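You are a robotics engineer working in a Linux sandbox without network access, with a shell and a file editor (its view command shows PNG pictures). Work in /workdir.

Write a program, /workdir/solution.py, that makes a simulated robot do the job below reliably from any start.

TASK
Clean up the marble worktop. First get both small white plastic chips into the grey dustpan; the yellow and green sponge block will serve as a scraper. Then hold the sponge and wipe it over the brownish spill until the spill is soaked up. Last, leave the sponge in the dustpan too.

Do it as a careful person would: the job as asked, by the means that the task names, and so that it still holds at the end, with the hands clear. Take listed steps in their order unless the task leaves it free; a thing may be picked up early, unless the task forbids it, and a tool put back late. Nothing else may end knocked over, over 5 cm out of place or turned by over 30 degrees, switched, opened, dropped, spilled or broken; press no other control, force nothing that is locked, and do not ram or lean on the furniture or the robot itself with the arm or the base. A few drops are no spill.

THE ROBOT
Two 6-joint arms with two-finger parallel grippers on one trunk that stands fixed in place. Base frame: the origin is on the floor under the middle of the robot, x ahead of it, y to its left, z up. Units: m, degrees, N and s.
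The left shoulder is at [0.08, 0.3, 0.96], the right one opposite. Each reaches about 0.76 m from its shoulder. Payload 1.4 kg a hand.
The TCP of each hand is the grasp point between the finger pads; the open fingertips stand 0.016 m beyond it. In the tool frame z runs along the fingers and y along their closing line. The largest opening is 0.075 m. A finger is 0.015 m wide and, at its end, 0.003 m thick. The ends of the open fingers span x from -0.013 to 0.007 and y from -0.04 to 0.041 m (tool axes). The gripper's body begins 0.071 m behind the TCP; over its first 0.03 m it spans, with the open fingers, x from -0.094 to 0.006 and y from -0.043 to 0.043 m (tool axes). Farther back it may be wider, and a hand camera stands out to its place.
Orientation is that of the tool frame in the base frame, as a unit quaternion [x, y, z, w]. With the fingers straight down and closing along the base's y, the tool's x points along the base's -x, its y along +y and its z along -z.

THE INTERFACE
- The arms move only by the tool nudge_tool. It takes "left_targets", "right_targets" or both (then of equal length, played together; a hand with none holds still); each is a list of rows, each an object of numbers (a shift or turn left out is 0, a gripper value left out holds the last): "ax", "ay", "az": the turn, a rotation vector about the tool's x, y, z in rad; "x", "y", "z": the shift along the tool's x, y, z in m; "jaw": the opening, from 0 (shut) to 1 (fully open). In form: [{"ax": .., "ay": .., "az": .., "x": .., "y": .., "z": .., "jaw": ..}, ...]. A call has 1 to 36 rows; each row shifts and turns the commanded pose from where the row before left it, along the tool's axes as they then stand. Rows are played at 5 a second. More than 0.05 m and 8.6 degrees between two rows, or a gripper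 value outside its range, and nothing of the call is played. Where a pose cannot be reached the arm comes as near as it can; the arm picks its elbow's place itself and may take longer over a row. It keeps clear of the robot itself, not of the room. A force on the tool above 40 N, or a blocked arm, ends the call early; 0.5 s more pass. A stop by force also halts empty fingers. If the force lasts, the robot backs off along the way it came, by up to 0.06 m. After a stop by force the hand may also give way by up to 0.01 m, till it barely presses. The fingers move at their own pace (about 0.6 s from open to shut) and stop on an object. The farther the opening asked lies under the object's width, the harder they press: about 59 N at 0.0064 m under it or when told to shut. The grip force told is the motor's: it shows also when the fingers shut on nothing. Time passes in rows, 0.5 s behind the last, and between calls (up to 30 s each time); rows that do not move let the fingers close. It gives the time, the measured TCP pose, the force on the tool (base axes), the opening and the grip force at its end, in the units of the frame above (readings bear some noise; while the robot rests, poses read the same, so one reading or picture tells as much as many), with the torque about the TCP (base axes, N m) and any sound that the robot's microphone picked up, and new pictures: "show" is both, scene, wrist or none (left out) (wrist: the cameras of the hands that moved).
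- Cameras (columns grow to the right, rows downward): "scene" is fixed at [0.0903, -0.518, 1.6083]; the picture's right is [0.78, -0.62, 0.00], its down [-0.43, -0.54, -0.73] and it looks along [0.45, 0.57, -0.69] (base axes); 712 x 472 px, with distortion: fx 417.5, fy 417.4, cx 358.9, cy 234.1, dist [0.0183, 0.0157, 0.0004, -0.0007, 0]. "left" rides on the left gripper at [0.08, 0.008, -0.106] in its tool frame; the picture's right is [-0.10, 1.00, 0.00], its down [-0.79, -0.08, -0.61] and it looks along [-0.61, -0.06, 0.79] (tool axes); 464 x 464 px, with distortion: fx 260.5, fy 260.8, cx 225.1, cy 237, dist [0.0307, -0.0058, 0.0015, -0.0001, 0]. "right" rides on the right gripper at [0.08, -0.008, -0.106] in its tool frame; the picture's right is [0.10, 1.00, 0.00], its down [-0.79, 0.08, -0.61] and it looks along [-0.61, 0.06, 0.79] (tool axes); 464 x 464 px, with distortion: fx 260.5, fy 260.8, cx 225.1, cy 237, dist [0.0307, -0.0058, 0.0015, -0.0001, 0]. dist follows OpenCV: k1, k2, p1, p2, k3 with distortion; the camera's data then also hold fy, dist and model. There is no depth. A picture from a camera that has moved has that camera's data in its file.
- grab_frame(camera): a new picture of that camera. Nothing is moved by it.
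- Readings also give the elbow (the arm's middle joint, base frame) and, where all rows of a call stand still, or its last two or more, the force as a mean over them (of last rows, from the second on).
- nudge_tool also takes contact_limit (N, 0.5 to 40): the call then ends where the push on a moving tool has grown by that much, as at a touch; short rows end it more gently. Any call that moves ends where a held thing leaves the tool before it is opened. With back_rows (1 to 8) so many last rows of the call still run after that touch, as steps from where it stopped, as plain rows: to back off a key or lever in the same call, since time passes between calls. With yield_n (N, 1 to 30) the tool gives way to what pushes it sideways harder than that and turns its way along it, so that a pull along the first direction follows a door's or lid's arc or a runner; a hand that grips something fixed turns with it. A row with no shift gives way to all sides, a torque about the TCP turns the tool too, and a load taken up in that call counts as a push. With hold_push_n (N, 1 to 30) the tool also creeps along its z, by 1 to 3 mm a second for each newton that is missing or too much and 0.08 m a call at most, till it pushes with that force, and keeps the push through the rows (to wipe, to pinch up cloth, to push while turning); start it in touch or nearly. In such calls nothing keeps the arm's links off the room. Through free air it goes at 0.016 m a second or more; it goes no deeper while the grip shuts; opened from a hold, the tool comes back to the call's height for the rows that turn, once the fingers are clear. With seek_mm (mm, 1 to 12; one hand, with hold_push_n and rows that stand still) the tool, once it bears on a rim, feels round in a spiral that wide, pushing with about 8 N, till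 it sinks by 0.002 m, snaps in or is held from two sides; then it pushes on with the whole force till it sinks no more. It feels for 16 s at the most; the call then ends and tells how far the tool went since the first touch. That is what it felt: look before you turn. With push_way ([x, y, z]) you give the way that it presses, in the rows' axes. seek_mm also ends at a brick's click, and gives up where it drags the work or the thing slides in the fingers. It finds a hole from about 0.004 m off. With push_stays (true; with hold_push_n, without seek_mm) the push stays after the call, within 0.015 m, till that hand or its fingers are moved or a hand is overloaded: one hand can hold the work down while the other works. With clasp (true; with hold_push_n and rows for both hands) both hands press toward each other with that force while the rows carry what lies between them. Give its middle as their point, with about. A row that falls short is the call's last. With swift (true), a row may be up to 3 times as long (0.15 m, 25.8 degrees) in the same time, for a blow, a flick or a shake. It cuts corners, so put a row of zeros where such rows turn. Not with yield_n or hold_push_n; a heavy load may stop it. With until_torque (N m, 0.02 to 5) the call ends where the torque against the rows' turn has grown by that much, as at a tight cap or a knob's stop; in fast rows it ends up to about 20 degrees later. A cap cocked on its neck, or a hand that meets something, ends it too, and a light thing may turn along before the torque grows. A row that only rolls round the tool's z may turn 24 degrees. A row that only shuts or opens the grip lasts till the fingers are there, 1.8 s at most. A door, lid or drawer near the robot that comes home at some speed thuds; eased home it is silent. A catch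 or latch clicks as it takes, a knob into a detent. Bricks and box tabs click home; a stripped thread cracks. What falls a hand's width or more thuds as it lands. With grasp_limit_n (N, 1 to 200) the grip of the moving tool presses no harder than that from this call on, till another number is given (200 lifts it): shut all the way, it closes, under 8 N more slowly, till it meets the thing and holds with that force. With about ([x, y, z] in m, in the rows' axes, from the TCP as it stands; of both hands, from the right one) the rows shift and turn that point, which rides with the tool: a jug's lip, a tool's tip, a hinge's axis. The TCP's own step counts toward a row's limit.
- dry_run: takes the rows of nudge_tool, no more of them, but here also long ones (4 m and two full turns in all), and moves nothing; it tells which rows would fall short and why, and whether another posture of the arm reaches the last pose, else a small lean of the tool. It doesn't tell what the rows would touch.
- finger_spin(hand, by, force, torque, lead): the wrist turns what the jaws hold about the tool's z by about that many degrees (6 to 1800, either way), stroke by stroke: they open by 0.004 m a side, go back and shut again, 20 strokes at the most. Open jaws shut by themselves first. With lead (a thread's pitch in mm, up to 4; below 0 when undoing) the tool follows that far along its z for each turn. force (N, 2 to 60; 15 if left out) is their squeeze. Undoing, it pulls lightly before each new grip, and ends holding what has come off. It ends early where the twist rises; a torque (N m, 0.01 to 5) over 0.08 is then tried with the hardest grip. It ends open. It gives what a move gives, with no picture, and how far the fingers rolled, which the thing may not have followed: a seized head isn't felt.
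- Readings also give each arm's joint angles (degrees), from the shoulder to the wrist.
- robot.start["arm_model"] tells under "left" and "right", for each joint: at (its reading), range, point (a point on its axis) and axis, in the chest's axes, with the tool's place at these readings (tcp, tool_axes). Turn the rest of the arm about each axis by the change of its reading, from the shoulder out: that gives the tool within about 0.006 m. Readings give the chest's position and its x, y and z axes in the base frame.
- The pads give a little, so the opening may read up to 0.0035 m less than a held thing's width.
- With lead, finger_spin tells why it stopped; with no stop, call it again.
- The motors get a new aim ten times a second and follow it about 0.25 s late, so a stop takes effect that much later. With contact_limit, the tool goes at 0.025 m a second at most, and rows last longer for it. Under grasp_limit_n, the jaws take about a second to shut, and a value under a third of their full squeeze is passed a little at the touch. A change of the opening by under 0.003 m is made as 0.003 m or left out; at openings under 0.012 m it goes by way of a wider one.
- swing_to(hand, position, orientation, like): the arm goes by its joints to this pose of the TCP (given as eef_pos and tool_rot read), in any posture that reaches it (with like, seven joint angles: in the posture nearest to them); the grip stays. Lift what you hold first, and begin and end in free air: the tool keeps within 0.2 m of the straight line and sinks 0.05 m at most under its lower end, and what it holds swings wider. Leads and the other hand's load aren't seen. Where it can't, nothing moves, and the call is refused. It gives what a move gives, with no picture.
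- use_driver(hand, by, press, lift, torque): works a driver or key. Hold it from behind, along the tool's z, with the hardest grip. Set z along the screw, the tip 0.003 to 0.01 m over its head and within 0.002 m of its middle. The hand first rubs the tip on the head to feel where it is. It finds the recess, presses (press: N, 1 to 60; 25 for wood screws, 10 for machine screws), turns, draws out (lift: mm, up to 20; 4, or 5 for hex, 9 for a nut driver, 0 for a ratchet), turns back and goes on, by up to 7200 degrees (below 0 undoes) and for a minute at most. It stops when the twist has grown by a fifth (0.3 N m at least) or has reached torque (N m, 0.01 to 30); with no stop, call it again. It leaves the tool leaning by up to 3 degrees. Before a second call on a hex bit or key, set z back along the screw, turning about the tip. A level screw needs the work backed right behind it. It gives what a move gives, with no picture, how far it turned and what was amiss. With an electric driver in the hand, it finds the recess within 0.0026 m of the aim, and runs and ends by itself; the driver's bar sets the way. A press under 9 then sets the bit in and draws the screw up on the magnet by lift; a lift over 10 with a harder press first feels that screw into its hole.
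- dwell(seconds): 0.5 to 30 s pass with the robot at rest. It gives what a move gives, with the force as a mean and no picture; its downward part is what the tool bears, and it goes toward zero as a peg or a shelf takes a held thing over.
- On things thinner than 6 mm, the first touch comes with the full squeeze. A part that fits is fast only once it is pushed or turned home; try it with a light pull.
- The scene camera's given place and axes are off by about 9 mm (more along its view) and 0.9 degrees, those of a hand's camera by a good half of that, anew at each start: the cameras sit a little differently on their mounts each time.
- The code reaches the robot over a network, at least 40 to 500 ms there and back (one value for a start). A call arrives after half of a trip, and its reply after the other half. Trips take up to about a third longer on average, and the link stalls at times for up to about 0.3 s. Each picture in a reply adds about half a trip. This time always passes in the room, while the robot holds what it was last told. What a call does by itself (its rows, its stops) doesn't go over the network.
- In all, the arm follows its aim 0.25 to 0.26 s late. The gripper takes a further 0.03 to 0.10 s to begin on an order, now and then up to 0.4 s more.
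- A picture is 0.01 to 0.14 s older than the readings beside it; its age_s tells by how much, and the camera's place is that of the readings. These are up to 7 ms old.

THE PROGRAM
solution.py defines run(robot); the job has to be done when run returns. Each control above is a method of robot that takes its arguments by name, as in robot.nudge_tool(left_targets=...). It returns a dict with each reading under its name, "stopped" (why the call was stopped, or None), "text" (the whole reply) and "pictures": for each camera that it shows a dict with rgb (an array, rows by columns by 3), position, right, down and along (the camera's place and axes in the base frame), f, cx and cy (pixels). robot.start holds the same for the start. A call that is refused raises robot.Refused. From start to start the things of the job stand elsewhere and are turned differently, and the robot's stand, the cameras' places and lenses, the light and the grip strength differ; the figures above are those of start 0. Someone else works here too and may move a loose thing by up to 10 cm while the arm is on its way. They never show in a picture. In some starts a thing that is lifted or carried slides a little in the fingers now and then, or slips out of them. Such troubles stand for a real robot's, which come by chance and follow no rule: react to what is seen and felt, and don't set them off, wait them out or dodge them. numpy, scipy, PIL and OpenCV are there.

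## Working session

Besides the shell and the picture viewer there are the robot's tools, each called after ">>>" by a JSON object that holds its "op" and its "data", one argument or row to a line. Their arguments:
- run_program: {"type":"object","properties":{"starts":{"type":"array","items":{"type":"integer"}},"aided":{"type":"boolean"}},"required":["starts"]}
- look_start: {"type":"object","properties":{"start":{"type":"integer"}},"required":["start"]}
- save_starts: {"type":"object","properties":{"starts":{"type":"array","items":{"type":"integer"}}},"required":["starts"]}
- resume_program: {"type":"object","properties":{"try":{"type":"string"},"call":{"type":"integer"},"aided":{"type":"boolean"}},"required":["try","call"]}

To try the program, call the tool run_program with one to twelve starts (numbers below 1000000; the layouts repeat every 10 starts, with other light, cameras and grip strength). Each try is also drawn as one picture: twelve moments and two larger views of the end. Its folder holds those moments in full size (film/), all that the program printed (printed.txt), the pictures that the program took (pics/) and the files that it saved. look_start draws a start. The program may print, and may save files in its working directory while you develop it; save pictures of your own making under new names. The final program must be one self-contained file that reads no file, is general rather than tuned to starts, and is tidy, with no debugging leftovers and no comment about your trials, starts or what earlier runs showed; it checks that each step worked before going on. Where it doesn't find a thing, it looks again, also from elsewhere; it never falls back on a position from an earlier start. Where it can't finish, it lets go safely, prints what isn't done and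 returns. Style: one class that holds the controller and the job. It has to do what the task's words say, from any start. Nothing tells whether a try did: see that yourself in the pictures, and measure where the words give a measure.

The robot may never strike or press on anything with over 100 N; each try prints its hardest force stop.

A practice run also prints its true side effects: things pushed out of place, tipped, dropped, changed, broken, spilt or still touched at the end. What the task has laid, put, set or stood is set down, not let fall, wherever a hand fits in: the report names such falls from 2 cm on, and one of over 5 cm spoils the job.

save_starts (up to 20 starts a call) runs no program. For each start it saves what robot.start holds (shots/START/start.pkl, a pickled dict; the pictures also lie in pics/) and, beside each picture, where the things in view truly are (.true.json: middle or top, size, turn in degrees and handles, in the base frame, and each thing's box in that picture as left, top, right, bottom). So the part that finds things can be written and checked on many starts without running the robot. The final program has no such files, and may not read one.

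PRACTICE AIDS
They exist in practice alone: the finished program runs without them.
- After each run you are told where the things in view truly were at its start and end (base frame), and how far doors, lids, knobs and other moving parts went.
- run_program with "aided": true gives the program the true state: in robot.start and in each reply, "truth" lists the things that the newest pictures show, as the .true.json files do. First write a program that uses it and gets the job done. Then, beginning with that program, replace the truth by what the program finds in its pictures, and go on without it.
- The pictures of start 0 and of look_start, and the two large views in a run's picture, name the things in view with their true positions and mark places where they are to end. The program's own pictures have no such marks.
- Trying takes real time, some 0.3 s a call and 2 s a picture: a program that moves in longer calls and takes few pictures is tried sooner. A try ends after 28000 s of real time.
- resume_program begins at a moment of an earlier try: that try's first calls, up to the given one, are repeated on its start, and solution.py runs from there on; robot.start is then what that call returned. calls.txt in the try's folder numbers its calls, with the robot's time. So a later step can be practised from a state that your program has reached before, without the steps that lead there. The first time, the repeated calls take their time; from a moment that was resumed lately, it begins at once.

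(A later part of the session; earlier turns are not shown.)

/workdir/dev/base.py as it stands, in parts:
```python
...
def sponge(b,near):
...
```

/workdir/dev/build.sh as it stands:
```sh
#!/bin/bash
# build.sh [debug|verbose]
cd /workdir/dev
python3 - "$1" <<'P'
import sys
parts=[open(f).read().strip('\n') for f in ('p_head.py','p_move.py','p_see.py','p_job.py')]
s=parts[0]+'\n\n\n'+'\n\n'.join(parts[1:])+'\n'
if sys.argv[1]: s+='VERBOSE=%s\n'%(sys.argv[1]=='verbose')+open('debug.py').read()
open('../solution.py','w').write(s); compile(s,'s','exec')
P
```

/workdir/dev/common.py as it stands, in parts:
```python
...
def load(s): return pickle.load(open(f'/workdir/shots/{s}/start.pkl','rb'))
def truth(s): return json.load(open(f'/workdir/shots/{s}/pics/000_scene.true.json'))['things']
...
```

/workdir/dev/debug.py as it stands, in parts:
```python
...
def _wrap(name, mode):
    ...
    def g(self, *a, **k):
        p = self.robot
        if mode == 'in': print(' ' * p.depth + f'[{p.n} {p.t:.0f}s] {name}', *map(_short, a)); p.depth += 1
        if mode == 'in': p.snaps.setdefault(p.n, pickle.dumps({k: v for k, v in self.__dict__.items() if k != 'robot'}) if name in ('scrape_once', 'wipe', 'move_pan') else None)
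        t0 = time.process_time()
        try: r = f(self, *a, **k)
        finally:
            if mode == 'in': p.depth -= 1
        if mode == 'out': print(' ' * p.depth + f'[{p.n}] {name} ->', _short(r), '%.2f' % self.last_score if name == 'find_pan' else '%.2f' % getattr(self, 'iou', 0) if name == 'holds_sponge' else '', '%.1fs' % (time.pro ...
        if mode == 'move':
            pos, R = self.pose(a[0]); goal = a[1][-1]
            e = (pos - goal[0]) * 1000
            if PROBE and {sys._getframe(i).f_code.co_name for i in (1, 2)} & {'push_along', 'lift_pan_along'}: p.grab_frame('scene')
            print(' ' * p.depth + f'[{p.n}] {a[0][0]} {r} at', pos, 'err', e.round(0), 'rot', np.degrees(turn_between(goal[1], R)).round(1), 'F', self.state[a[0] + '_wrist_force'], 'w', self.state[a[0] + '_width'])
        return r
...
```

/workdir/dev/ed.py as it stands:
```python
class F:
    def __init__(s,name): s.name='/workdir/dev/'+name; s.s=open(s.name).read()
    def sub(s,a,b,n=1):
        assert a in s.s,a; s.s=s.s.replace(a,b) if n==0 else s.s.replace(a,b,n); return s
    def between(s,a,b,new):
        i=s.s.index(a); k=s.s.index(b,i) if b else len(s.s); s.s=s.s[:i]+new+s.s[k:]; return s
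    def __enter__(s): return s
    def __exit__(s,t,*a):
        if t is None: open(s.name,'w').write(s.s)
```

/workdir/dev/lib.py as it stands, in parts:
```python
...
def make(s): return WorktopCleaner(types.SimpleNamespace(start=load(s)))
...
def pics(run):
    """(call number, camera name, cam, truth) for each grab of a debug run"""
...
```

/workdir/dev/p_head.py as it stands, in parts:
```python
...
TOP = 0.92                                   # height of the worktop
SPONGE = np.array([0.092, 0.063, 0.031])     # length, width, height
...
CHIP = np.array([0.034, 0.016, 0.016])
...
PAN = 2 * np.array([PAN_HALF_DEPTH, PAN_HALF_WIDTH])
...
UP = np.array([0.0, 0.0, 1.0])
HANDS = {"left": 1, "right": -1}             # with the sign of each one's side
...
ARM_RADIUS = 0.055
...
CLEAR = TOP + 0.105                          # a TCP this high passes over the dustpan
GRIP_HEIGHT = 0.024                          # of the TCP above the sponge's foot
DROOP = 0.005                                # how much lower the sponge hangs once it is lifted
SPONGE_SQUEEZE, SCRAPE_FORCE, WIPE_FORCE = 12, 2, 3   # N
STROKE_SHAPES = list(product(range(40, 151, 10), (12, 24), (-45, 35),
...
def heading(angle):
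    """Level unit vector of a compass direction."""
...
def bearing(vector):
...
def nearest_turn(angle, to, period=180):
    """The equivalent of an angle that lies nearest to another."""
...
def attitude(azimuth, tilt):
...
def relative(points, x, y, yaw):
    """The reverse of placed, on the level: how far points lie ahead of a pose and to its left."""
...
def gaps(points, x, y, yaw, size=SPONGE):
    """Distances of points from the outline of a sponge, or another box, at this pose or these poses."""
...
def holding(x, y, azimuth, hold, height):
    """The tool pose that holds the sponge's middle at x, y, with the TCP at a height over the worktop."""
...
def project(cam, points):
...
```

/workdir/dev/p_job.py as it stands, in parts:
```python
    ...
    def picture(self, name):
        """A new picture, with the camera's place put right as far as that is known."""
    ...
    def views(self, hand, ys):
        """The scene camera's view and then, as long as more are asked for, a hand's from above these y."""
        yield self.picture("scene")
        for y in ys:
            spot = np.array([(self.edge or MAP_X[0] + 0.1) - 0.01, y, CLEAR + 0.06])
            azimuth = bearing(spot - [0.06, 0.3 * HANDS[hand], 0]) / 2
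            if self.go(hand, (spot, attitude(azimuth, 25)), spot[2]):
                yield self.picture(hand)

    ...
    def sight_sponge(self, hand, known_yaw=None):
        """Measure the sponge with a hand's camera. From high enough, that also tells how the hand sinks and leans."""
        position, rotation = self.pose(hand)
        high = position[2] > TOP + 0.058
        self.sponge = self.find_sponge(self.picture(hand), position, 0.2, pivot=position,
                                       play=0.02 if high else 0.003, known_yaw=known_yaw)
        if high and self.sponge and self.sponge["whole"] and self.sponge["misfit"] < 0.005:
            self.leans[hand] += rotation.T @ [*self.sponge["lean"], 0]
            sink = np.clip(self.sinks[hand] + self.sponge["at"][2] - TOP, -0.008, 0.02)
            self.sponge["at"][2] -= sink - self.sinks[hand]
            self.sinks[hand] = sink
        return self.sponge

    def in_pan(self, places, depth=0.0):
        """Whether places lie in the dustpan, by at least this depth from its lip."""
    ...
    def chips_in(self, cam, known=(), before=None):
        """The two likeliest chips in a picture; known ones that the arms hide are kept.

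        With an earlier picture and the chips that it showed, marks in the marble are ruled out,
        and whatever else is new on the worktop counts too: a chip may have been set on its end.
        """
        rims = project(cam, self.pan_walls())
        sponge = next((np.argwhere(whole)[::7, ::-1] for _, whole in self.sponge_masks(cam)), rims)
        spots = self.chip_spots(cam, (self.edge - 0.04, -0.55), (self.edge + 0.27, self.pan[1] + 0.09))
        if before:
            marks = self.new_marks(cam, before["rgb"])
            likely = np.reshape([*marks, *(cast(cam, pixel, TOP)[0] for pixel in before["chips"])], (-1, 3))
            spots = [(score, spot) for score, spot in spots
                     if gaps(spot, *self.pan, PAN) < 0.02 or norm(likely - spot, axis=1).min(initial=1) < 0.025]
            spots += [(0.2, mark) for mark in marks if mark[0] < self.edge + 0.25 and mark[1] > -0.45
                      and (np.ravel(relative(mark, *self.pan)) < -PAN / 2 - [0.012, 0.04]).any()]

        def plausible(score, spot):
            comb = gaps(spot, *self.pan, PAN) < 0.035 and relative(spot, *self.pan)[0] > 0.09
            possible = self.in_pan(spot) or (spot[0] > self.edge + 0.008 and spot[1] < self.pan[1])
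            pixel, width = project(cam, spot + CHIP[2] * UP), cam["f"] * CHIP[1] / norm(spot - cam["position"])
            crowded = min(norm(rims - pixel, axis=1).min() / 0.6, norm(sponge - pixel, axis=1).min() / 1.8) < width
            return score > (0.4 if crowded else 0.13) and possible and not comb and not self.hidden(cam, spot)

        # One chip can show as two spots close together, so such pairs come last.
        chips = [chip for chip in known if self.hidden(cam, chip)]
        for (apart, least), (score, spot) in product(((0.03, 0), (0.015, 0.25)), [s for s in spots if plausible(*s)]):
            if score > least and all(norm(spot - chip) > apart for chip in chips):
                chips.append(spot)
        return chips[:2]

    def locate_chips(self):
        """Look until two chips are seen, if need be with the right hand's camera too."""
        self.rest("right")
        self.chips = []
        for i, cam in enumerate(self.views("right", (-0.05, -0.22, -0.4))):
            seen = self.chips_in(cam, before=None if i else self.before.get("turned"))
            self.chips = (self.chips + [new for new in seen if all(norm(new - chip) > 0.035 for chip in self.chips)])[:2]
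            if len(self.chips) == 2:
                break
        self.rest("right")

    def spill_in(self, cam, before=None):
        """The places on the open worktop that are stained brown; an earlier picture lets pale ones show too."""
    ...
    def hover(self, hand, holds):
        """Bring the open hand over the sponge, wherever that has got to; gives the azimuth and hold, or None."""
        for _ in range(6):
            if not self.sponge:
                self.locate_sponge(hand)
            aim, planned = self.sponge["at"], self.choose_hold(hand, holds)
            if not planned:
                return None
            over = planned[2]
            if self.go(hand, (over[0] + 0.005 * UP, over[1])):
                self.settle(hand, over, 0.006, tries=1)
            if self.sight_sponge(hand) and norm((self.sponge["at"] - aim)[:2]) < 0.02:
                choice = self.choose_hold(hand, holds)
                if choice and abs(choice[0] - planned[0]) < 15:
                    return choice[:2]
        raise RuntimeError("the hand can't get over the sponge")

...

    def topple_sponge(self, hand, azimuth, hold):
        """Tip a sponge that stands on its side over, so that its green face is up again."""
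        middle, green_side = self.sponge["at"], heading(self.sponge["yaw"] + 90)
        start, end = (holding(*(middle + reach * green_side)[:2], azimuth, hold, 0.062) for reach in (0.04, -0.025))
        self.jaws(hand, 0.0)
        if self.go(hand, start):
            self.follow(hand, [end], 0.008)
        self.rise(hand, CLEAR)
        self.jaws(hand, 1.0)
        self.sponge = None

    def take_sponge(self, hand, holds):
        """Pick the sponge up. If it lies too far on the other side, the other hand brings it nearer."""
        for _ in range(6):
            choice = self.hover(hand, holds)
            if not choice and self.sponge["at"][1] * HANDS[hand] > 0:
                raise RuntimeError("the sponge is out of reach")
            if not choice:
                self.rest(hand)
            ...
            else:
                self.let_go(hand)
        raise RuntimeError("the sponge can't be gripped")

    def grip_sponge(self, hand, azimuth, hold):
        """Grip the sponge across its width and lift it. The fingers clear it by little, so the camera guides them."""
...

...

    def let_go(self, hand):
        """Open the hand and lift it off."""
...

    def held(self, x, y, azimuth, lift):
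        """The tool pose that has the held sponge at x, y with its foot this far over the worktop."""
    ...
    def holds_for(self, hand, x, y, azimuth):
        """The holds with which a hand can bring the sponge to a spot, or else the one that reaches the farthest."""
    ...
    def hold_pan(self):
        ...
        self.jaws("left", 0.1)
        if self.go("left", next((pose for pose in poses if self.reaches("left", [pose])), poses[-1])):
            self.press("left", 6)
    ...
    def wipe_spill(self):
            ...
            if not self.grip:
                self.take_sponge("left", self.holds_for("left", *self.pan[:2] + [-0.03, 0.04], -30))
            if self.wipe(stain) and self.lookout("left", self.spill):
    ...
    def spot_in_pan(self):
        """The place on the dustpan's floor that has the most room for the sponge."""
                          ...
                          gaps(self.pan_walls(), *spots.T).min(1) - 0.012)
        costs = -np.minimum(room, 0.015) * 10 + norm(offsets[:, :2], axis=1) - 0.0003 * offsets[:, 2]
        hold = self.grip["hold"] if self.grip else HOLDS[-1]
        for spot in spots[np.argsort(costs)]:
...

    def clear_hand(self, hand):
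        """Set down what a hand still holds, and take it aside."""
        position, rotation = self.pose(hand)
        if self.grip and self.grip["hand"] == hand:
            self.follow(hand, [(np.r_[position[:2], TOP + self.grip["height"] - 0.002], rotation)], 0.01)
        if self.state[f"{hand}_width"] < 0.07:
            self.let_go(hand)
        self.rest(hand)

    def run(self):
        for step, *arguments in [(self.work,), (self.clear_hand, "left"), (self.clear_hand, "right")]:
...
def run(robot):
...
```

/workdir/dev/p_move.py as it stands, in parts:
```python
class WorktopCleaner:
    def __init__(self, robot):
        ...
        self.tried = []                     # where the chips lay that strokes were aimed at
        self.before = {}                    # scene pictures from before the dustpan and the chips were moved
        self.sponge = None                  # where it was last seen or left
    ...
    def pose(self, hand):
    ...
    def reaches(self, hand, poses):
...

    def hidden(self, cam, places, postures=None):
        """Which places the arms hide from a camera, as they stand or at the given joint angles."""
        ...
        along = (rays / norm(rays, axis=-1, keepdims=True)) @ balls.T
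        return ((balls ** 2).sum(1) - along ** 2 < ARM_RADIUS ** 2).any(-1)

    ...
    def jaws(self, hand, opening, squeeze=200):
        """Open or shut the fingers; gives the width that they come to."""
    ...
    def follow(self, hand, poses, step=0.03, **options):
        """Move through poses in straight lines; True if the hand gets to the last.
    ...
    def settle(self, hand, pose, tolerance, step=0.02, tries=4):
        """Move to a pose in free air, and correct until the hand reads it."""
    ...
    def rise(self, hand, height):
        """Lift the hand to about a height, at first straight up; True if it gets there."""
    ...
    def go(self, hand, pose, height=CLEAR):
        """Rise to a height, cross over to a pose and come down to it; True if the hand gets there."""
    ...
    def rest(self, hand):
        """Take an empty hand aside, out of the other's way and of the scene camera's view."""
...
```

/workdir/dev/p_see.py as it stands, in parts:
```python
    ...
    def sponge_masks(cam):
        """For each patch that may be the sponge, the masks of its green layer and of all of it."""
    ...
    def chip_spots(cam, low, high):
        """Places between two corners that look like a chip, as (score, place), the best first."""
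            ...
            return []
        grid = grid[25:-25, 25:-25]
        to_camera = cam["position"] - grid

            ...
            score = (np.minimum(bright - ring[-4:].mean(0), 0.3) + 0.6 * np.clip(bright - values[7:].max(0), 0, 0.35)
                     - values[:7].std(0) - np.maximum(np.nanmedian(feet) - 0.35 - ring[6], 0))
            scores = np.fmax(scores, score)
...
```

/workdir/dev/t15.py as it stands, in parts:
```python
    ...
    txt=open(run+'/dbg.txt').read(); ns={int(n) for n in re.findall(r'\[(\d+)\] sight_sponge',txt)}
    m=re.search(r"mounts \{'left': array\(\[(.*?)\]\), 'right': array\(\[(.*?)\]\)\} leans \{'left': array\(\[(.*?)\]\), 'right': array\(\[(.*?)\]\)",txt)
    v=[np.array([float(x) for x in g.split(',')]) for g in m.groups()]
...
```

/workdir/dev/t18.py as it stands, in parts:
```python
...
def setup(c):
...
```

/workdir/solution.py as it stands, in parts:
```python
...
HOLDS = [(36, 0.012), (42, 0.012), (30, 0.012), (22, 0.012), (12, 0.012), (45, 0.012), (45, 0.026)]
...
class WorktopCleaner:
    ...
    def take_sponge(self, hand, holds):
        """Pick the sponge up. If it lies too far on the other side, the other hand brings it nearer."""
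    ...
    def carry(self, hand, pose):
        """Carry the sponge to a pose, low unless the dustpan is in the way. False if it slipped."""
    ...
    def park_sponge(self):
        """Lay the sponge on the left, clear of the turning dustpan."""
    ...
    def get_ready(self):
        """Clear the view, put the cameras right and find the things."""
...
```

```bash
cd /workdir/dev && cat > e4.py <<'E'
from ed import F
with F('p_head.py') as f:
    f.sub('''SPONGE_SQUEEZE, SCRAPE_FORCE''','''SPONGE_OPENING = 0.48                        # squeezed any narrower, the sponge rolls over between the fingers
SPONGE_SQUEEZE, SCRAPE_FORCE''')
with F('p_see.py') as f:
    f.sub('''        grid = grid[25:-25, 25:-25]
''','''        grid, level = grid[25:-25, 25:-25], np.nanmedian(feet)
''')
    f.sub('''                     - values[:7].std(0) - np.maximum(np.nanmedian(feet) - 0.35 - ring[6], 0))''',
          '''                     - values[:7].std(0) - np.maximum(level - 0.35 - ring[6], 0) - np.clip(level + 0.25 - bright, 0, 0.15))''')
with F('p_job.py') as f:
    f.between('''            comb = gaps(''','''        # One chip can show''','''            near_pan = gaps(spot, *self.pan, PAN) < 0.02
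            comb = gaps(spot, *self.pan, PAN) < 0.035 and relative(spot, *self.pan)[0] > 0.09
            possible = self.in_pan(spot) or (spot[0] > self.edge + 0.008 and spot[1] < self.pan[1])
            pixel, width = project(cam, spot + CHIP[2] * UP), cam["f"] * CHIP[1] / norm(spot - cam["position"])
            crowded = min(norm(rims - pixel, axis=1).min() / 0.6, norm(sponge - pixel, axis=1).min() / 1.8) < width
            least = 0.4 if crowded else 0.13 if not near_pan else 0.22 if spot[0] > self.edge + 0.045 else 0.33
            return score > least and possible and not comb and not self.hidden(cam, spot)

''')
    f.sub('spots += [(0.2, mark)','spots += [(0.23, mark)')
    f.sub('''            if self.go(hand, (spot, attitude(azimuth, 25)), spot[2]):''','''            pose = self.first_in_reach(hand, [(spot, attitude(azimuth, tilt)) for tilt in (25, 35, 45)])
            if self.go(hand, pose, spot[2]):''')
    f.sub('''self.go("left", next((pose for pose in poses if self.reaches("left", [pose])), poses[-1]))''','''self.go("left", self.first_in_reach("left", poses))''')
    f.between('    def topple_sponge','    def take_sponge','''    def topple_sponge(self, hand, azimuth, hold):
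        """Tip a sponge that stands on its side over with the open hand, so that its green face is up again."""
        middle, green_side = self.sponge["at"], heading(self.sponge["yaw"] + 90)
        self.settle(hand, holding(*middle[:2], azimuth, hold, 0.088), 0.004)
        self.follow(hand, [holding(*(middle - shift * green_side)[:2], azimuth, hold, 0.062) for shift in (0, 0.06)], 0.008)
        self.rise(hand, CLEAR)
        self.sponge = None

''')
    f.sub('''            else:
                self.let_go(hand)
        raise RuntimeError("the sponge can't be gripped")''','''            else:
                self.put_down(hand)
        raise RuntimeError("the sponge can't be gripped")''')
    f.between('    def grip_sponge','    def let_go','''    def squared(self, hand, x, y, azimuth, hold, height):
        """A pose for gripping the sponge, rolled against the hand's lean as far as the reach allows."""
        position, rotation = holding(x, y, azimuth, hold, height)
        roll = (rotation @ self.leans[hand] @ heading(azimuth)) * heading(azimuth)
        return self.first_in_reach(hand, [(position, cv2.Rodrigues(-share * roll)[0] @ rotation) for share in (1, 0.5, 0)])

    def grip_sponge(self, hand, azimuth, hold):
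        """Grip the sponge across its width and lift it. The fingers clear it by little, so the camera guides them."""
        for _ in range(4):
            (x, y, foot), azimuth = self.sponge["at"], nearest_turn(self.sponge["yaw"], azimuth)
            foot = np.clip(foot - TOP, -0.003, 0.008)
            over = self.squared(hand, x, y, azimuth, hold, foot + SPONGE[2] + 0.02)
            self.settle(hand, over, 0.003)
            if not self.sight_sponge(hand, azimuth) or self.sponge["standing"]:
                return False
            (x, y, _), (position, rotation) = self.sponge["at"], self.pose(hand)
            ahead, left = relative(position, x, y, azimuth)
            skew = nearest_turn(self.sponge["yaw"] - bearing(rotation[:, 1]) - 90, 0)
            if abs(skew) > 20 or abs(left) > 0.025:
                return False
            if abs(left) < 0.002 and abs(ahead + hold[1]) < 0.008 and abs(skew) < 4:
                self.settle(hand, (holding(x, y, azimuth, hold, foot + GRIP_HEIGHT)[0], over[1]), 0.003, 0.008, 5)
                self.jaws(hand, SPONGE_OPENING, SPONGE_SQUEEZE)
                position, rotation = self.pose(hand)
                self.grip = {"hand": hand, "hold": hold, "height": position[2] - TOP + DROOP}
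                self.follow(hand, [(position + 0.035 * UP, rotation)], 0.012)
                return self.holds_sponge(hand)
        return False

    def squeezes(self, hand):
        return self.state[f"{hand}_grip_force"] > 1.5

    def holds_sponge(self, hand):
        """Whether the sponge sits between the fingers as it was gripped, with its green face up."""
        if self.grip is None or not self.squeezes(hand):
            return False
        for pad, outline in self.sponge_masks(self.picture(hand)):
            first = self.grip.setdefault("outline", outline)
            lower, aside = np.argwhere(pad).mean(0) - np.argwhere(outline).mean(0)
            return (outline.sum() > 4000 and abs(aside) < 0.7 * lower
                    and (outline & first).sum() > 0.7 * (outline | first).sum())
        return False

''')
    f.sub('''    def held(self''','''    def put_down(self, hand):
        """Set the sponge down right under the hand, if it is still in it, and let go."""
        position, rotation = self.pose(hand)
        if self.grip and self.grip["hand"] == hand and self.squeezes(hand):
            low = np.r_[position[:2], TOP + self.grip["height"] - 0.003]
            self.follow(hand, [(low, rotation)], 0.01)
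        self.let_go(hand)

    def held(self''')
    f.between('''        position, rotation = self.pose(hand)
        if self.state[f"{hand}_width"] > 0.008 and not''','''        self.sight_sponge(hand)
        return False''','''        self.put_down(hand)
''')
    f.between('''    def clear_hand(''','''    def run(self)''','''    def clear_hand(self, hand):
        """Set down what a hand still holds, and take it aside."""
        if self.state[f"{hand}_width"] < 0.07:
            self.put_down(hand)
        self.rest(hand)

''')
    f.sub('''self.holds_for("left", *self.pan[:2] + [-0.03, 0.04], -30))''','''self.holds_for("left", *self.spot_in_pan()))''')
    f.sub('''        costs = -np.minimum(room, 0.015) * 10 + norm(offsets[:, :2], axis=1) - 0.0003 * offsets[:, 2]
''','''        costs = -np.minimum(room, 0.012) * 10 + norm(offsets[:, :2], axis=1) - 0.0003 * offsets[:, 2]
        costs += 2 * np.maximum(norm(spots[:, :2] - [0.06, 0.3], axis=1) - 0.585, 0)
''')
with F('p_move.py') as f:
    f.sub('''    def hidden(self''','''    def first_in_reach(self, hand, poses):
        """The first of these poses that the hand reaches, or else the last."""
        return next((pose for pose in poses if self.reaches(hand, [pose])), poses[-1])

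    def hidden(self''')
with F('debug.py') as f:
    f.sub("""'%.2f' % getattr(self, 'iou', 0) if name == 'holds_sponge'""","""self.state[a[0] + '_grip_force'] if name == 'holds_sponge'""")
E
python3 e4.py && ./build.sh debug && cat > t23.py <<'E'
import sys; sys.path.insert(0,'/workdir/dev')
from t18 import *
def one(c):
    j=setup(c); got=j.chips_in(c['cam'],(),c['before'])
    bad=[g for g in got if min([norm(g-t) for t in c['chips']]+[1])>0.03]
    miss=[t for t in c['chips'] if min([norm(g-t) for g in got]+[1])>0.015]
    if bad or miss: return f"{c['run']} {c['n']} pan {c['pan'].round(2)} false {[b[:2].round(3).tolist() for b in bad]} missed {[(m[:2].round(3).tolist(),bool(j.in_pan(m)),bool(j.hidden(c['cam'],m))) for m in miss]} n={len(got)}"
with Pool(8) as p: print('\n'.join(filter(None,p.map(one,pickle.load(open('cases.pkl','rb'))))))
E
python3 t23.py
```

```text
015_start4 30 pan [ 0.57 -0.01 -0.75] false [] missed [([0.481, -0.226], False, False), ([0.596, -0.156], False, False)] n=1
015_start9 169 pan [ 0.54 -0.02 90.  ] false [] missed [([0.654, 0.068], True, False)] n=2
015_start9 243 pan [ 0.57 -0.07  0.75] false [] missed [([0.653, -0.176], True, False)] n=1
016_start10 273 pan [0.57 0.03 0.25] false [] missed [([0.579, 0.071], True, False)] n=1
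016_start15 271 pan [ 0.57 -0.03  1.5 ] false [] missed [([0.59, 0.004], True, False)] n=1
016_start15 522 pan [ 0.55  0.04 89.5 ] false [] missed [([0.517, 0.065], True, False)] n=1
016_start17 272 pan [ 0.57 -0.01 -0.5 ] false [] missed [([0.595, 0.006], True, False)] n=1
016_start17 403 pan [ 0.57 -0.01 -0.5 ] false [] missed [([0.595, 0.008], True, False)] n=1
016_start17 532 pan [ 0.57 -0.01 -0.25] false [] missed [([0.593, 0.006], True, False)] n=1
016_start18 266 pan [ 0.57  0.03 -3.25] false [] missed [([0.543, 0.129], True, False)] n=1
016_start21 162 pan [ 0.58 -0.02 76.  ] false [] missed [([0.615, -0.033], True, False)] n=1
016_start29 30 pan [ 0.57 -0.06  0.25] false [] missed [([0.605, -0.221], False, False)] n=1
```

```bash
cd /workdir/dev && cat > x_topple.py <<'E'

_views = WorktopCleaner.views
def _work(self):
    self.get_ready()
    for sign in (1, -1):
        self.take_sponge('left', HOLDS[3:4])
        self.carry('left', self.held(self.edge + 0.07, 0.38, 0, 0.05))
        p, r = self.pose('left')
        rolled = cv2.Rodrigues(np.radians(sign * 55) * heading(0))[0] @ r
        self.follow('left', [(p, rolled)]); self.follow('left', [(np.r_[p[:2], TOP + 0.045], rolled)], 0.01)
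        self.jaws('left', 1.0); self.grip = None
        self.follow('left', [(self.pose('left')[0] - 0.07 * rolled[:, 2] + 0.03 * UP, rolled)], 0.01)
        self.sponge = None
        print('==== rolled')
        self.park_sponge()
    print('==== hand views')
    def views(self, hand, ys):
        g = _views(self, hand, ys); next(g); yield from g
    WorktopCleaner.views = views
    for f, a in ((self.locate_edge, ()), (self.locate_pan, ()), (self.locate_spill, ()), (self.locate_sponge, ('left',)), (self.locate_chips, ())):
        try: f(*a)
        except RuntimeError as e: print('FAILED', e)
        print('====', f.__name__, self.edge, self.pan, self.chips, len(self.spill), self.spill.mean(0), self.sponge and self.sponge['at'])
WorktopCleaner.work = _work
E
./build.sh debug && cat x_topple.py >> ../solution.py
```

```text
(no output)
```

>>> {"op": "run_program", "data": {
  "starts": [11,12,15],
  "aided": true
}}

```text
start 11: the program ran to its end; ended at 244 s after 182 calls; force stops 0; side effects: none; picture: runs/017_start11/film.png
truly, at the start (base frame, m): corner block middle [0.636, -0.285, 0.928], turned 59.0 degrees; dustpan middle [0.678, -0.06, 0.952], turned -180.0 degrees; corner block middle [0.546, -0.377, 0.928], turned 39.0 degrees; sponge middle [0.571, 0.269, 0.936]; work glove middle [0.796, 0.323, 0.929]; work glove middle [0.83, -0.23, 0.929]
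truly, at the end (base frame, m): corner block middle [0.636, -0.285, 0.928], turned 59.0 degrees; dustpan middle [0.678, -0.06, 0.952], turned -180.0 degrees; corner block middle [0.546, -0.377, 0.928], turned 39.0 degrees; sponge middle [0.565, 0.445, 0.936]
truly, parts that move: worktop drill direction switch slides from -4 (shut) to 4 (open) mm: 4 at the start, 4 to 4 on the way, 4 at the end; worktop drill trigger slides from 0 (shut) to 7 (open) mm: -0 at the start, -0 to -0 on the way, -0 at the end
solution.py:1386: RuntimeWarning: Mean of empty slice.
  print('====', f.__name__, self.edge, self.pan, self.chips, len(self.spill), self.spill.mean(0), self.sponge and self.sponge['at'])
  ret = um.true_divide(
undone 3 {'take_sponge': 5, 'scrape_once': 0, 'lift_pan_along': 0, 'wipe ': 0, 'holds_sponge -> False': 0, 'locate_sponge': 3, 'topple': 0} !! 2 ['Not done: scrape the chips into the dustpan and put it back; wipe up the spill; leave the sponge in the dustpan.']

start 12: the program ran to its end; ended at 212 s after 164 calls; force stops 0; side effects: none; picture: runs/017_start12/film.png
truly, at the start (base frame, m): corner block middle [0.584, -0.17, 0.928], turned 69.0 degrees; dustpan middle [0.628, -0.01, 0.952], turned -180.0 degrees; corner block middle [0.619, -0.295, 0.928], turned -41.0 degrees; sponge middle [0.587, 0.327, 0.936]; work glove middle [0.746, 0.373, 0.929]
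truly, at the end (base frame, m): corner block middle [0.584, -0.17, 0.928], turned 69.0 degrees; dustpan middle [0.628, -0.01, 0.952], turned -180.0 degrees; corner block middle [0.619, -0.295, 0.928], turned -41.0 degrees; sponge middle [0.507, 0.453, 0.936]
truly, parts that move: worktop drill direction switch slides from -4 (shut) to 4 (open) mm: 4 at the start, 4 to 4 on the way, 4 at the end; worktop drill trigger slides from 0 (shut) to 7 (open) mm: -0 at the start, -0 to -0 on the way, -0 at the end
solution.py:1386: RuntimeWarning: Mean of empty slice.
  print('====', f.__name__, self.edge, self.pan, self.chips, len(self.spill), self.spill.mean(0), self.sponge and self.sponge['at'])
  ret = um.true_divide(
undone 3 {'take_sponge': 5, 'scrape_once': 0, 'lift_pan_along': 0, 'wipe ': 0, 'holds_sponge -> False': 0, 'locate_sponge': 3, 'topple': 0} !! 6 ['Not done: scrape the chips into the dustpan and put it back; wipe up the spill; leave the sponge in the dustpan.']

start 15: the program ran to its end; ended at 244 s after 166 calls; force stops 0; side effects: none; picture: runs/017_start15/film.png
truly, at the start (base frame, m): corner block middle [0.661, -0.21, 0.928], turned -22.0 degrees; dustpan middle [0.628, -0.01, 0.952], turned -180.0 degrees; corner block middle [0.644, -0.325, 0.928], turned -76.0 degrees; sponge middle [0.496, 0.407, 0.936]
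truly, at the end (base frame, m): corner block middle [0.661, -0.21, 0.928], turned -22.0 degrees; dustpan middle [0.628, -0.01, 0.952], turned -180.0 degrees; corner block middle [0.644, -0.325, 0.928], turned -76.0 degrees; sponge middle [0.507, 0.454, 0.936]
solution.py:1386: RuntimeWarning: Mean of empty slice.
  print('====', f.__name__, self.edge, self.pan, self.chips, len(self.spill), self.spill.mean(0), self.sponge and self.sponge['at'])
  ret = um.true_divide(
undone 3 {'take_sponge': 5, 'scrape_once': 0, 'lift_pan_along': 0, 'wipe ': 0, 'holds_sponge -> False': 0, 'locate_sponge': 3, 'topple': 0} !! 3 ['Not done: scrape the chips into the dustpan and put it back; wipe up the spill; leave the sponge in the dustpan.']
```

```bash
cd /workdir/dev && ./build.sh debug; for r in 11 12 15; do echo "== $r"; grep "====\|FAILED\|topple\|Stopped\|Error\|standing=True\|holds_sponge\|find_pan\|chips_in" ../runs/017_start$r/dbg.txt | cut -c1-200; done
```

```text
== 11
[44] find_pan -> [ 0.62  -0.062 -0.75 ] 0.79 
[45] chips_in -> ([ 0.544 -0.379  0.92 ], [ 0.635 -0.287  0.92 ])  
   [59] holds_sponge -> True 7.7 
 [62] holds_sponge -> True 7.8 
  [79] holds_sponge -> True 6.0 
[81] holds_sponge -> True 7.5 
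==== rolled
   [99] holds_sponge -> True 7.8 
 [102] holds_sponge -> True 7.1 
  [121] holds_sponge -> True 6.7 
[123] holds_sponge -> True 7.1 
==== rolled
   [143] holds_sponge -> True 6.9 
 [146] holds_sponge -> True 6.9 
==== hand views
==== locate_edge 0.4970000000000001 [ 0.62  -0.062 -0.75 ] [array([ 0.545, -0.379,  0.92 ]), array([ 0.636, -0.287,  0.92 ])] 742 [0.623 0.134 0.92 ] [0.566 0.451 0.92 ]
[162] find_pan -> [ 0.625 -0.075 -0.25 ] 0.37 
==== locate_pan 0.4970000000000001 [ 0.625 -0.075 -0.25 ] [array([ 0.545, -0.379,  0.92 ]), array([ 0.636, -0.287,  0.92 ])] 742 [0.623 0.134 0.92 ] [0.566 0.451 0.92 ]
FAILED the spill can't be found
==== locate_spill 0.4970000000000001 [ 0.625 -0.075 -0.25 ] [array([ 0.545, -0.379,  0.92 ]), array([ 0.636, -0.287,  0.92 ])] 0 [nan nan nan] [0.566 0.451 0.92 ]
==== g 0.4970000000000001 [ 0.625 -0.075 -0.25 ] [array([ 0.545, -0.379,  0.92 ]), array([ 0.636, -0.287,  0.92 ])] 0 [nan nan nan] [0.569 0.447 0.92 ]
[176] chips_in -> ()  
[178] chips_in -> ()  
[180] chips_in -> ()  
==== locate_chips 0.4970000000000001 [ 0.625 -0.075 -0.25 ] [] 0 [nan nan nan] [0.569 0.447 0.92 ]
== 12
[29] find_pan -> [ 0.563 -0.015 -2.25 ] 0.77 
[30] chips_in -> ([ 0.578 -0.177  0.92 ], [ 0.61  -0.303  0.92 ])  
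   [43] holds_sponge -> True 6.6 
 [46] holds_sponge -> True 6.4 
  [62] holds_sponge -> True 7.5 
[64] holds_sponge -> True 7.2 
==== rolled
   [83] holds_sponge -> True 6.4 
 [87] holds_sponge -> True 6.5 
  [104] holds_sponge -> True 6.7 
[106] holds_sponge -> True 6.4 
==== rolled
   [125] holds_sponge -> True 7.2 
 [129] holds_sponge -> True 7.9 
==== hand views
==== locate_edge 0.44900000000000007 [ 0.563 -0.015 -2.25 ] [array([ 0.578, -0.177,  0.92 ]), array([ 0.61 , -0.303,  0.92 ])] 730 [0.567 0.184 0.92 ] [0.509 0.45  0.92 ]
[144] find_pan -> [ 0.582 -0.015 -1.75 ] 0.47 
==== locate_pan 0.44900000000000007 [ 0.582 -0.015 -1.75 ] [array([ 0.578, -0.177,  0.92 ]), array([ 0.61 , -0.303,  0.92 ])] 730 [0.567 0.184 0.92 ] [0.509 0.45  0.92 ]
FAILED the spill can't be found
==== locate_spill 0.44900000000000007 [ 0.582 -0.015 -1.75 ] [array([ 0.578, -0.177,  0.92 ]), array([ 0.61 , -0.303,  0.92 ])] 0 [nan nan nan] [0.509 0.45  0.92 ]
==== g 0.44900000000000007 [ 0.582 -0.015 -1.75 ] [array([ 0.578, -0.177,  0.92 ]), array([ 0.61 , -0.303,  0.92 ])] 0 [nan nan nan] [0.512 0.45  0.92 ]
[158] chips_in -> ()  
[160] chips_in -> ()  
[162] chips_in -> ()  
==== locate_chips 0.44900000000000007 [ 0.582 -0.015 -1.75 ] [] 0 [nan nan nan] [0.512 0.45  0.92 ]
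== 15
[29] find_pan -> [ 0.564 -0.017 -0.75 ] 0.62 
[30] chips_in -> ([ 0.656 -0.218  0.92 ], [ 0.638 -0.335  0.92 ])  
   [45] holds_sponge -> True 7.4 
 [48] holds_sponge -> True 6.8 
  [64] holds_sponge -> True 7.0 
[66] holds_sponge -> True 7.6 
==== rolled
   [87] holds_sponge -> True 7.7 
 [90] holds_sponge -> True 7.8 
  [107] holds_sponge -> True 6.4 
[109] holds_sponge -> True 7.1 
==== rolled
   [127] holds_sponge -> True 7.7 
 [131] holds_sponge -> True 6.9 
==== hand views
==== locate_edge 0.4457500000000001 [ 0.564 -0.016 -0.75 ] [array([ 0.657, -0.218,  0.92 ]), array([ 0.639, -0.335,  0.92 ])] 795 [0.569 0.186 0.92 ] [0.51 0.45 0.92]
[146] find_pan -> [ 0.576 -0.015 -3.   ] 0.52 
==== locate_pan 0.4457500000000001 [ 0.576 -0.014 -3.   ] [array([ 0.657, -0.218,  0.92 ]), array([ 0.639, -0.335,  0.92 ])] 795 [0.569 0.186 0.92 ] [0.51 0.45 0.92]
FAILED the spill can't be found
==== locate_spill 0.4457500000000001 [ 0.576 -0.014 -3.   ] [array([ 0.657, -0.218,  0.92 ]), array([ 0.639, -0.335,  0.92 ])] 0 [nan nan nan] [0.51 0.45 0.92]
==== g 0.4457500000000001 [ 0.576 -0.014 -3.   ] [array([ 0.657, -0.218,  0.92 ]), array([ 0.639, -0.335,  0.92 ])] 0 [nan nan nan] [0.516 0.448 0.92 ]
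[160] chips_in -> ()  
[162] chips_in -> ()  
[164] chips_in -> ()  
==== locate_chips 0.4457500000000001 [ 0.576 -0.014 -3.   ] [] 0 [nan nan nan] [0.516 0.448 0.92 ]
```

```bash
cd /workdir/dev && python3 - <<'E'
import pickle
for r in ('016_start12','017_start12'):
    print([ (e[4]['left_grip_force'],e[4]['left_width']) for e in pickle.load(open(f'/workdir/runs/{r}/log.pkl','rb')) if e[0]=='move' and 0.02<e[4]['left_width']<0.06][:14])
E
python3 - <<'E'
import sys; sys.path.insert(0,'/workdir/dev')
from lib import *
print([(p[0],p[1]) for p in pics('/workdir/runs/017_start12') if p[0]>135])
E
rm -f /tmp/v.png; python3 a8.py 017_start12 $(python3 -c "
import sys; sys.path.insert(0,'/workdir/dev')
from lib import *
print(*[p[0] for p in pics('/workdir/runs/017_start12') if p[0]>135 and p[1]!='scene'][:8])")
```

```text
[(6.9, 0.0339), (6.9, 0.0322), (7.0, 0.0322), (7.4, 0.0322), (7.3, 0.0322), (7.3, 0.0322), (7.6, 0.0392), (7.5, 0.0375), (7.3, 0.0375), (7.5, 0.0375), (7.5, 0.0375), (7.6, 0.0375), (8.2, 0.0375), (8.4, 0.0347)]
[(7.2, 0.0361), (6.6, 0.0358), (6.2, 0.0358), (6.4, 0.0358), (6.5, 0.0358), (6.2, 0.0358), (7.2, 0.0389), (7.5, 0.0372), (7.2, 0.0372), (7.3, 0.0372), (7.5, 0.0372), (7.0, 0.0358), (6.4, 0.0358), (6.6, 0.0358)]
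[(136, 'scene'), (139, 'left'), (141, 'scene'), (144, 'left'), (145, 'scene'), (147, 'left'), (149, 'left'), (151, 'scene'), (154, 'left'), (155, 'scene'), (158, 'right'), (160, 'right'), (162, 'right')]
```

View /tmp/v.png

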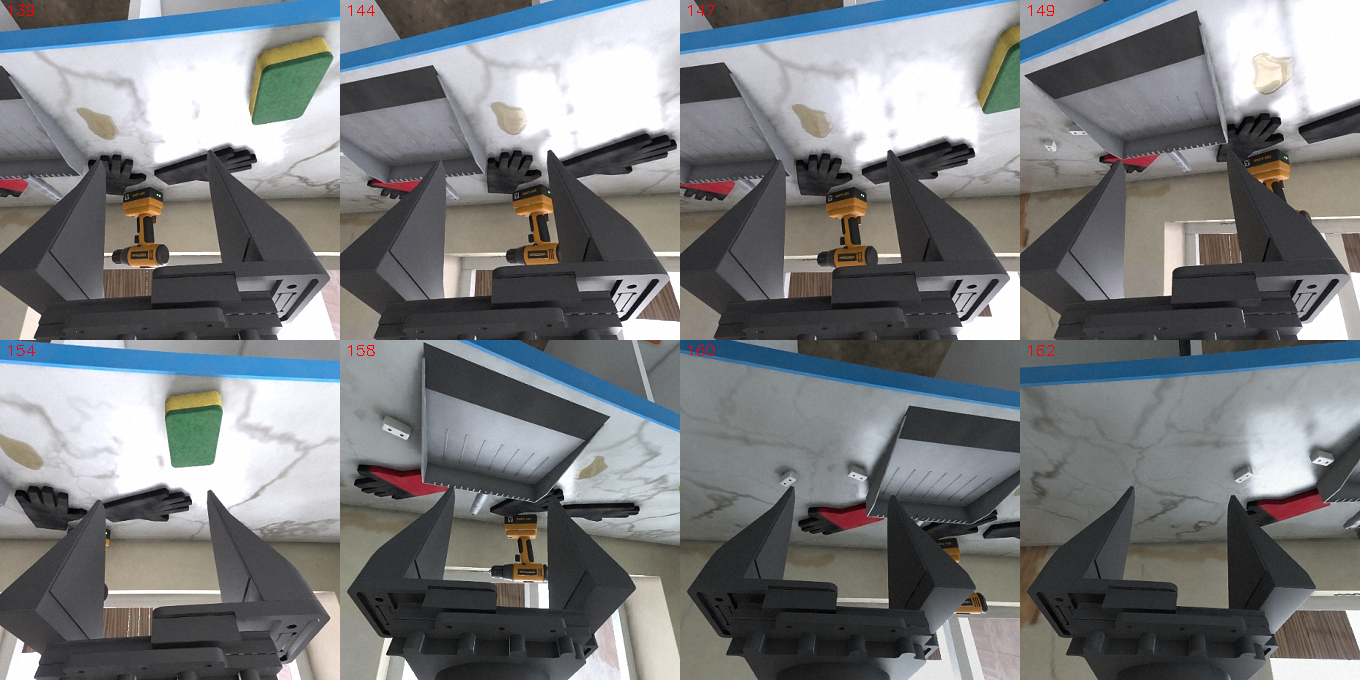

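```bash
cd /workdir/dev && cat > e5.py <<'E'
from ed import F
with F('p_move.py') as f:
    f.sub('''        return ((balls ** 2).sum(1) - along ** 2 < ARM_RADIUS ** 2).any(-1)''','''        return (((balls ** 2).sum(1) - along ** 2 < ARM_RADIUS ** 2) & (along > 0.15)).any(-1)''')
E
python3 e5.py; cat > t24.py <<'E'
import sys,re; sys.path.insert(0,'/workdir/dev')
from lib import *
for s in (11,12,15):
    run=f'/workdir/runs/017_start{s}'; txt=open(run+'/dbg.txt').read(); l=txt[txt.index('mounts'):]
    arr=[np.array(a.replace(',',' ').split(),float) for a in re.findall(r'array\(\[(.*?)\]\)',l)]
    j=make(s); j.mounts=dict(zip(HANDS,arr[:2])); j.leans=dict(zip(HANDS,map(np.radians,arr[2:4])))
    j.edge=0.495 if s==11 else 0.444; T=truth(s); pan=[t for t in T if t['name']=='dustpan'][0]['centre']; j.pan=np.array([pan[0]-.0615,pan[1],0])
    print(s,[t['centre'][:2] for t in T if t['name']=='corner block'],j.pan)
    P=[p for p in pics(run) if p[1]!='scene'][-8:]
    for n,name,cam,tr,st in P:
        j.state.update(st); j.robot.grab_frame=lambda camera:{'pictures':{camera:cam}}; c=j.picture(name)
        if name=='left': sp=j.spill_in(c); print('  ',n,'spill',len(sp),sp.mean(0) if len(sp) else '')
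        else: print('  ',n,'chips',j.chips_in(c),[(round(float(a),2),b[:2].round(3).tolist()) for a,b in j.chip_spots(c,(.44,-.55),(.72,.05))[:3]])
E
python3 t24.py
```

```text
11 [[0.636, -0.285], [0.546, -0.377]] [ 0.617 -0.06   0.   ]
   157 spill 773 [0.639 0.124 0.92 ]
   162 spill 669 [0.632 0.12  0.92 ]
   165 spill 740 [0.636 0.122 0.92 ]
   167 spill 469 [0.628 0.116 0.92 ]
   172 spill 93 [0.66  0.143 0.92 ]
   176 chips [] []
   178 chips [array([ 0.568, -0.374,  0.92 ]), array([ 0.675, -0.283,  0.92 ])] [(0.5, [0.568, -0.374]), (0.48, [0.675, -0.283]), (0.23, [0.508, -0.164])]
   180 chips [array([ 0.572, -0.384,  0.92 ]), array([ 0.675, -0.275,  0.92 ])] [(0.5, [0.572, -0.384]), (0.17, [0.675, -0.275]), (0.11, [0.669, -0.299])]
12 [[0.584, -0.17], [0.619, -0.295]] [ 0.567 -0.01   0.   ]
   139 spill 593 [0.57  0.188 0.92 ]
   144 spill 426 [0.573 0.185 0.92 ]
   147 spill 514 [0.571 0.187 0.92 ]
   149 spill 64 [0.6  0.19 0.92]
   154 spill 499 [0.573 0.193 0.92 ]
   158 chips [array([ 0.602, -0.168,  0.92 ])] [(0.5, [0.602, -0.168]), (0.07, [0.442, 0.05])]
   160 chips [array([ 0.585, -0.172,  0.92 ]), array([ 0.63 , -0.295,  0.92 ])] [(0.51, [0.585, -0.172]), (0.48, [0.63, -0.295]), (0.15, [0.442, -0.135])]
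   162 chips [array([ 0.605, -0.305,  0.92 ]), array([ 0.56 , -0.193,  0.92 ])] [(0.27, [0.605, -0.305]), (0.16, [0.56, -0.193])]
15 [[0.661, -0.21], [0.644, -0.325]] [ 0.567 -0.01   0.   ]
   141 spill 573 [0.562 0.186 0.92 ]
   146 spill 401 [0.565 0.185 0.92 ]
   149 spill 512 [0.563 0.188 0.92 ]
   151 spill 76 [0.567 0.204 0.92 ]
   156 spill 483 [0.574 0.19  0.92 ]
   160 chips [array([ 0.647, -0.193,  0.92 ])] [(0.43, [0.647, -0.193]), (0.26, [0.45, 0.039]), (0.26, [0.447, 0.002])]
   162 chips [array([ 0.685, -0.205,  0.92 ]), array([ 0.651, -0.32 ,  0.92 ])] [(0.44, [0.685, -0.205]), (0.4, [0.651, -0.32]), (0.27, [0.461, -0.032])]
   164 chips [array([ 0.682, -0.329,  0.92 ])] [(0.39, [0.682, -0.329]), (0.11, [0.714, -0.202])]
```

```bash
cd /workdir/dev && cat > e6.py <<'E'
from ed import F
with F('p_job.py') as f:
    f.between('''        # One chip can show''','''    def locate_chips''','''        # One chip can show as two spots close together, so such pairs come last.
        spots = [spot for spot in spots if plausible(*spot)] + [(0.1, chip) for chip in known]
        chips = [chip for chip in known if self.hidden(cam, chip)]
        for (apart, least), (score, spot) in product(((0.03, 0), (0.015, 0.25)), spots):
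            if score > least and all(norm(spot - chip) > apart for chip in chips):
                chips.append(spot)
        return chips[:2]

''')
    f.sub('''"""The two likeliest chips in a picture; known ones that the arms hide are kept.''','''"""The two likeliest chips in a picture. Known ones are kept if they are hidden or no others show.''')
    f.sub('norm(new - chip) > 0.035','norm(new - chip) > 0.05')
E
python3 e6.py; cat > x_topple.py <<'E'

_jaws = WorktopCleaner.jaws
def _j(self, hand, opening, squeeze=200):
    if squeeze == SPONGE_SQUEEZE and getattr(self, 'spoil', 0):
        p, r = self.pose(hand)
        self.follow(hand, [(p + 0.005 * UP, cv2.Rodrigues(np.radians(self.spoil) * heading(bearing(r[:, 2])))[0] @ r)], 0.01)
        self.spoil = 0; opening, squeeze = 0.0, 25
    return _jaws(self, hand, opening, squeeze)
WorktopCleaner.jaws = _j
def _work(self):
    self.get_ready()
    for sign in (14, -14, 20, -20):
        self.spoil = sign
        print('==== spoil', sign)
        self.park_sponge()
WorktopCleaner.work = _work
E
./build.sh debug && cat x_topple.py >> ../solution.py
```

```text
(no output)
```

>>> {"op": "run_program", "data": {
  "starts": [11,12,15],
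  "aided": true
}}

```text
start 11: the program ran to its end; ended at 246 s after 205 calls; force stops 0; side effects: none; picture: runs/018_start11/film.png
truly, at the start (base frame, m): corner block middle [0.636, -0.285, 0.928], turned 59.0 degrees; dustpan middle [0.678, -0.06, 0.952], turned -180.0 degrees; corner block middle [0.546, -0.377, 0.928], turned 39.0 degrees; sponge middle [0.571, 0.269, 0.936]; work glove middle [0.796, 0.323, 0.929]; work glove middle [0.83, -0.23, 0.929]
truly, at the end (base frame, m): corner block middle [0.636, -0.285, 0.928], turned 59.0 degrees; dustpan middle [0.678, -0.06, 0.952], turned -180.0 degrees; corner block middle [0.546, -0.377, 0.928], turned 39.0 degrees; sponge middle [0.568, 0.444, 0.936]
truly, parts that move: worktop drill direction switch slides from -4 (shut) to 4 (open) mm: 4 at the start, 4 to 4 on the way, 4 at the end; worktop drill trigger slides from 0 (shut) to 7 (open) mm: -0 at the start, -0 to -0 on the way, -0 at the end
undone 3 {'take_sponge': 7, 'scrape_once': 0, 'lift_pan_along': 0, 'wipe ': 0, 'holds_sponge -> False': 2, 'locate_sponge': 0, 'topple': 0} !! 1 ['Not done: scrape the chips into the dustpan and put it back; wipe up the spill; leave the sponge in the dustpan.']

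start 12: the program ran to its end; ended at 181 s after 150 calls; force stops 0; side effects: none; picture: runs/018_start12/film.png
truly, at the start (base frame, m): corner block middle [0.584, -0.17, 0.928], turned 69.0 degrees; dustpan middle [0.628, -0.01, 0.952], turned -180.0 degrees; corner block middle [0.619, -0.295, 0.928], turned -41.0 degrees; sponge middle [0.587, 0.327, 0.936]; work glove middle [0.746, 0.373, 0.929]
truly, at the end (base frame, m): corner block middle [0.584, -0.17, 0.928], turned 69.0 degrees; dustpan middle [0.628, -0.01, 0.952], turned -180.0 degrees; corner block middle [0.619, -0.295, 0.928], turned -41.0 degrees; sponge middle [0.509, 0.46, 0.936]
truly, parts that move: worktop drill direction switch slides from -4 (shut) to 4 (open) mm: 4 at the start, 4 to 4 on the way, 4 at the end; worktop drill trigger slides from 0 (shut) to 7 (open) mm: -0 at the start, -0 to -0 on the way, -0 at the end
undone 3 {'take_sponge': 5, 'scrape_once': 0, 'lift_pan_along': 0, 'wipe ': 0, 'holds_sponge -> False': 0, 'locate_sponge': 0, 'topple': 0} !! 1 ['Not done: scrape the chips into the dustpan and put it back; wipe up the spill; leave the sponge in the dustpan.']

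start 15: the program ran to its end; ended at 244 s after 177 calls; force stops 0; side effects: none; picture: runs/018_start15/film.png
truly, at the start (base frame, m): corner block middle [0.661, -0.21, 0.928], turned -22.0 degrees; dustpan middle [0.628, -0.01, 0.952], turned -180.0 degrees; corner block middle [0.644, -0.325, 0.928], turned -76.0 degrees; sponge middle [0.496, 0.407, 0.936]
truly, at the end (base frame, m): corner block middle [0.661, -0.21, 0.928], turned -22.0 degrees; dustpan middle [0.628, -0.01, 0.952], turned -180.0 degrees; corner block middle [0.644, -0.325, 0.928], turned -76.0 degrees; sponge middle [0.507, 0.453, 0.936]
undone 3 {'take_sponge': 5, 'scrape_once': 0, 'lift_pan_along': 0, 'wipe ': 0, 'holds_sponge -> False': 1, 'locate_sponge': 0, 'topple': 0} !! 0 ['Not done: scrape the chips into the dustpan and put it back; wipe up the spill; leave the sponge in the dustpan.']
```

```bash
cd /workdir/dev && ./build.sh debug; for r in 11 12 15; do echo "== $r"; grep "====\|FAILED\|topple\|Stopped\|Error\|standing=True\|holds_sponge -> F\|locate_sp" ../runs/018_start$r/dbg.txt | cut -c1-160; done
```

```text
== 11
==== spoil 14
   [68] holds_sponge -> False 35.1 
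==== spoil -14
 [113] holds_sponge -> False 26.9 
==== spoil 20
==== spoil -20
== 12
==== spoil 14
==== spoil -14
==== spoil 20
==== spoil -20
== 15
==== spoil 14
==== spoil -14
==== spoil 20
==== spoil -20
   [145] holds_sponge -> False 28.4 
```

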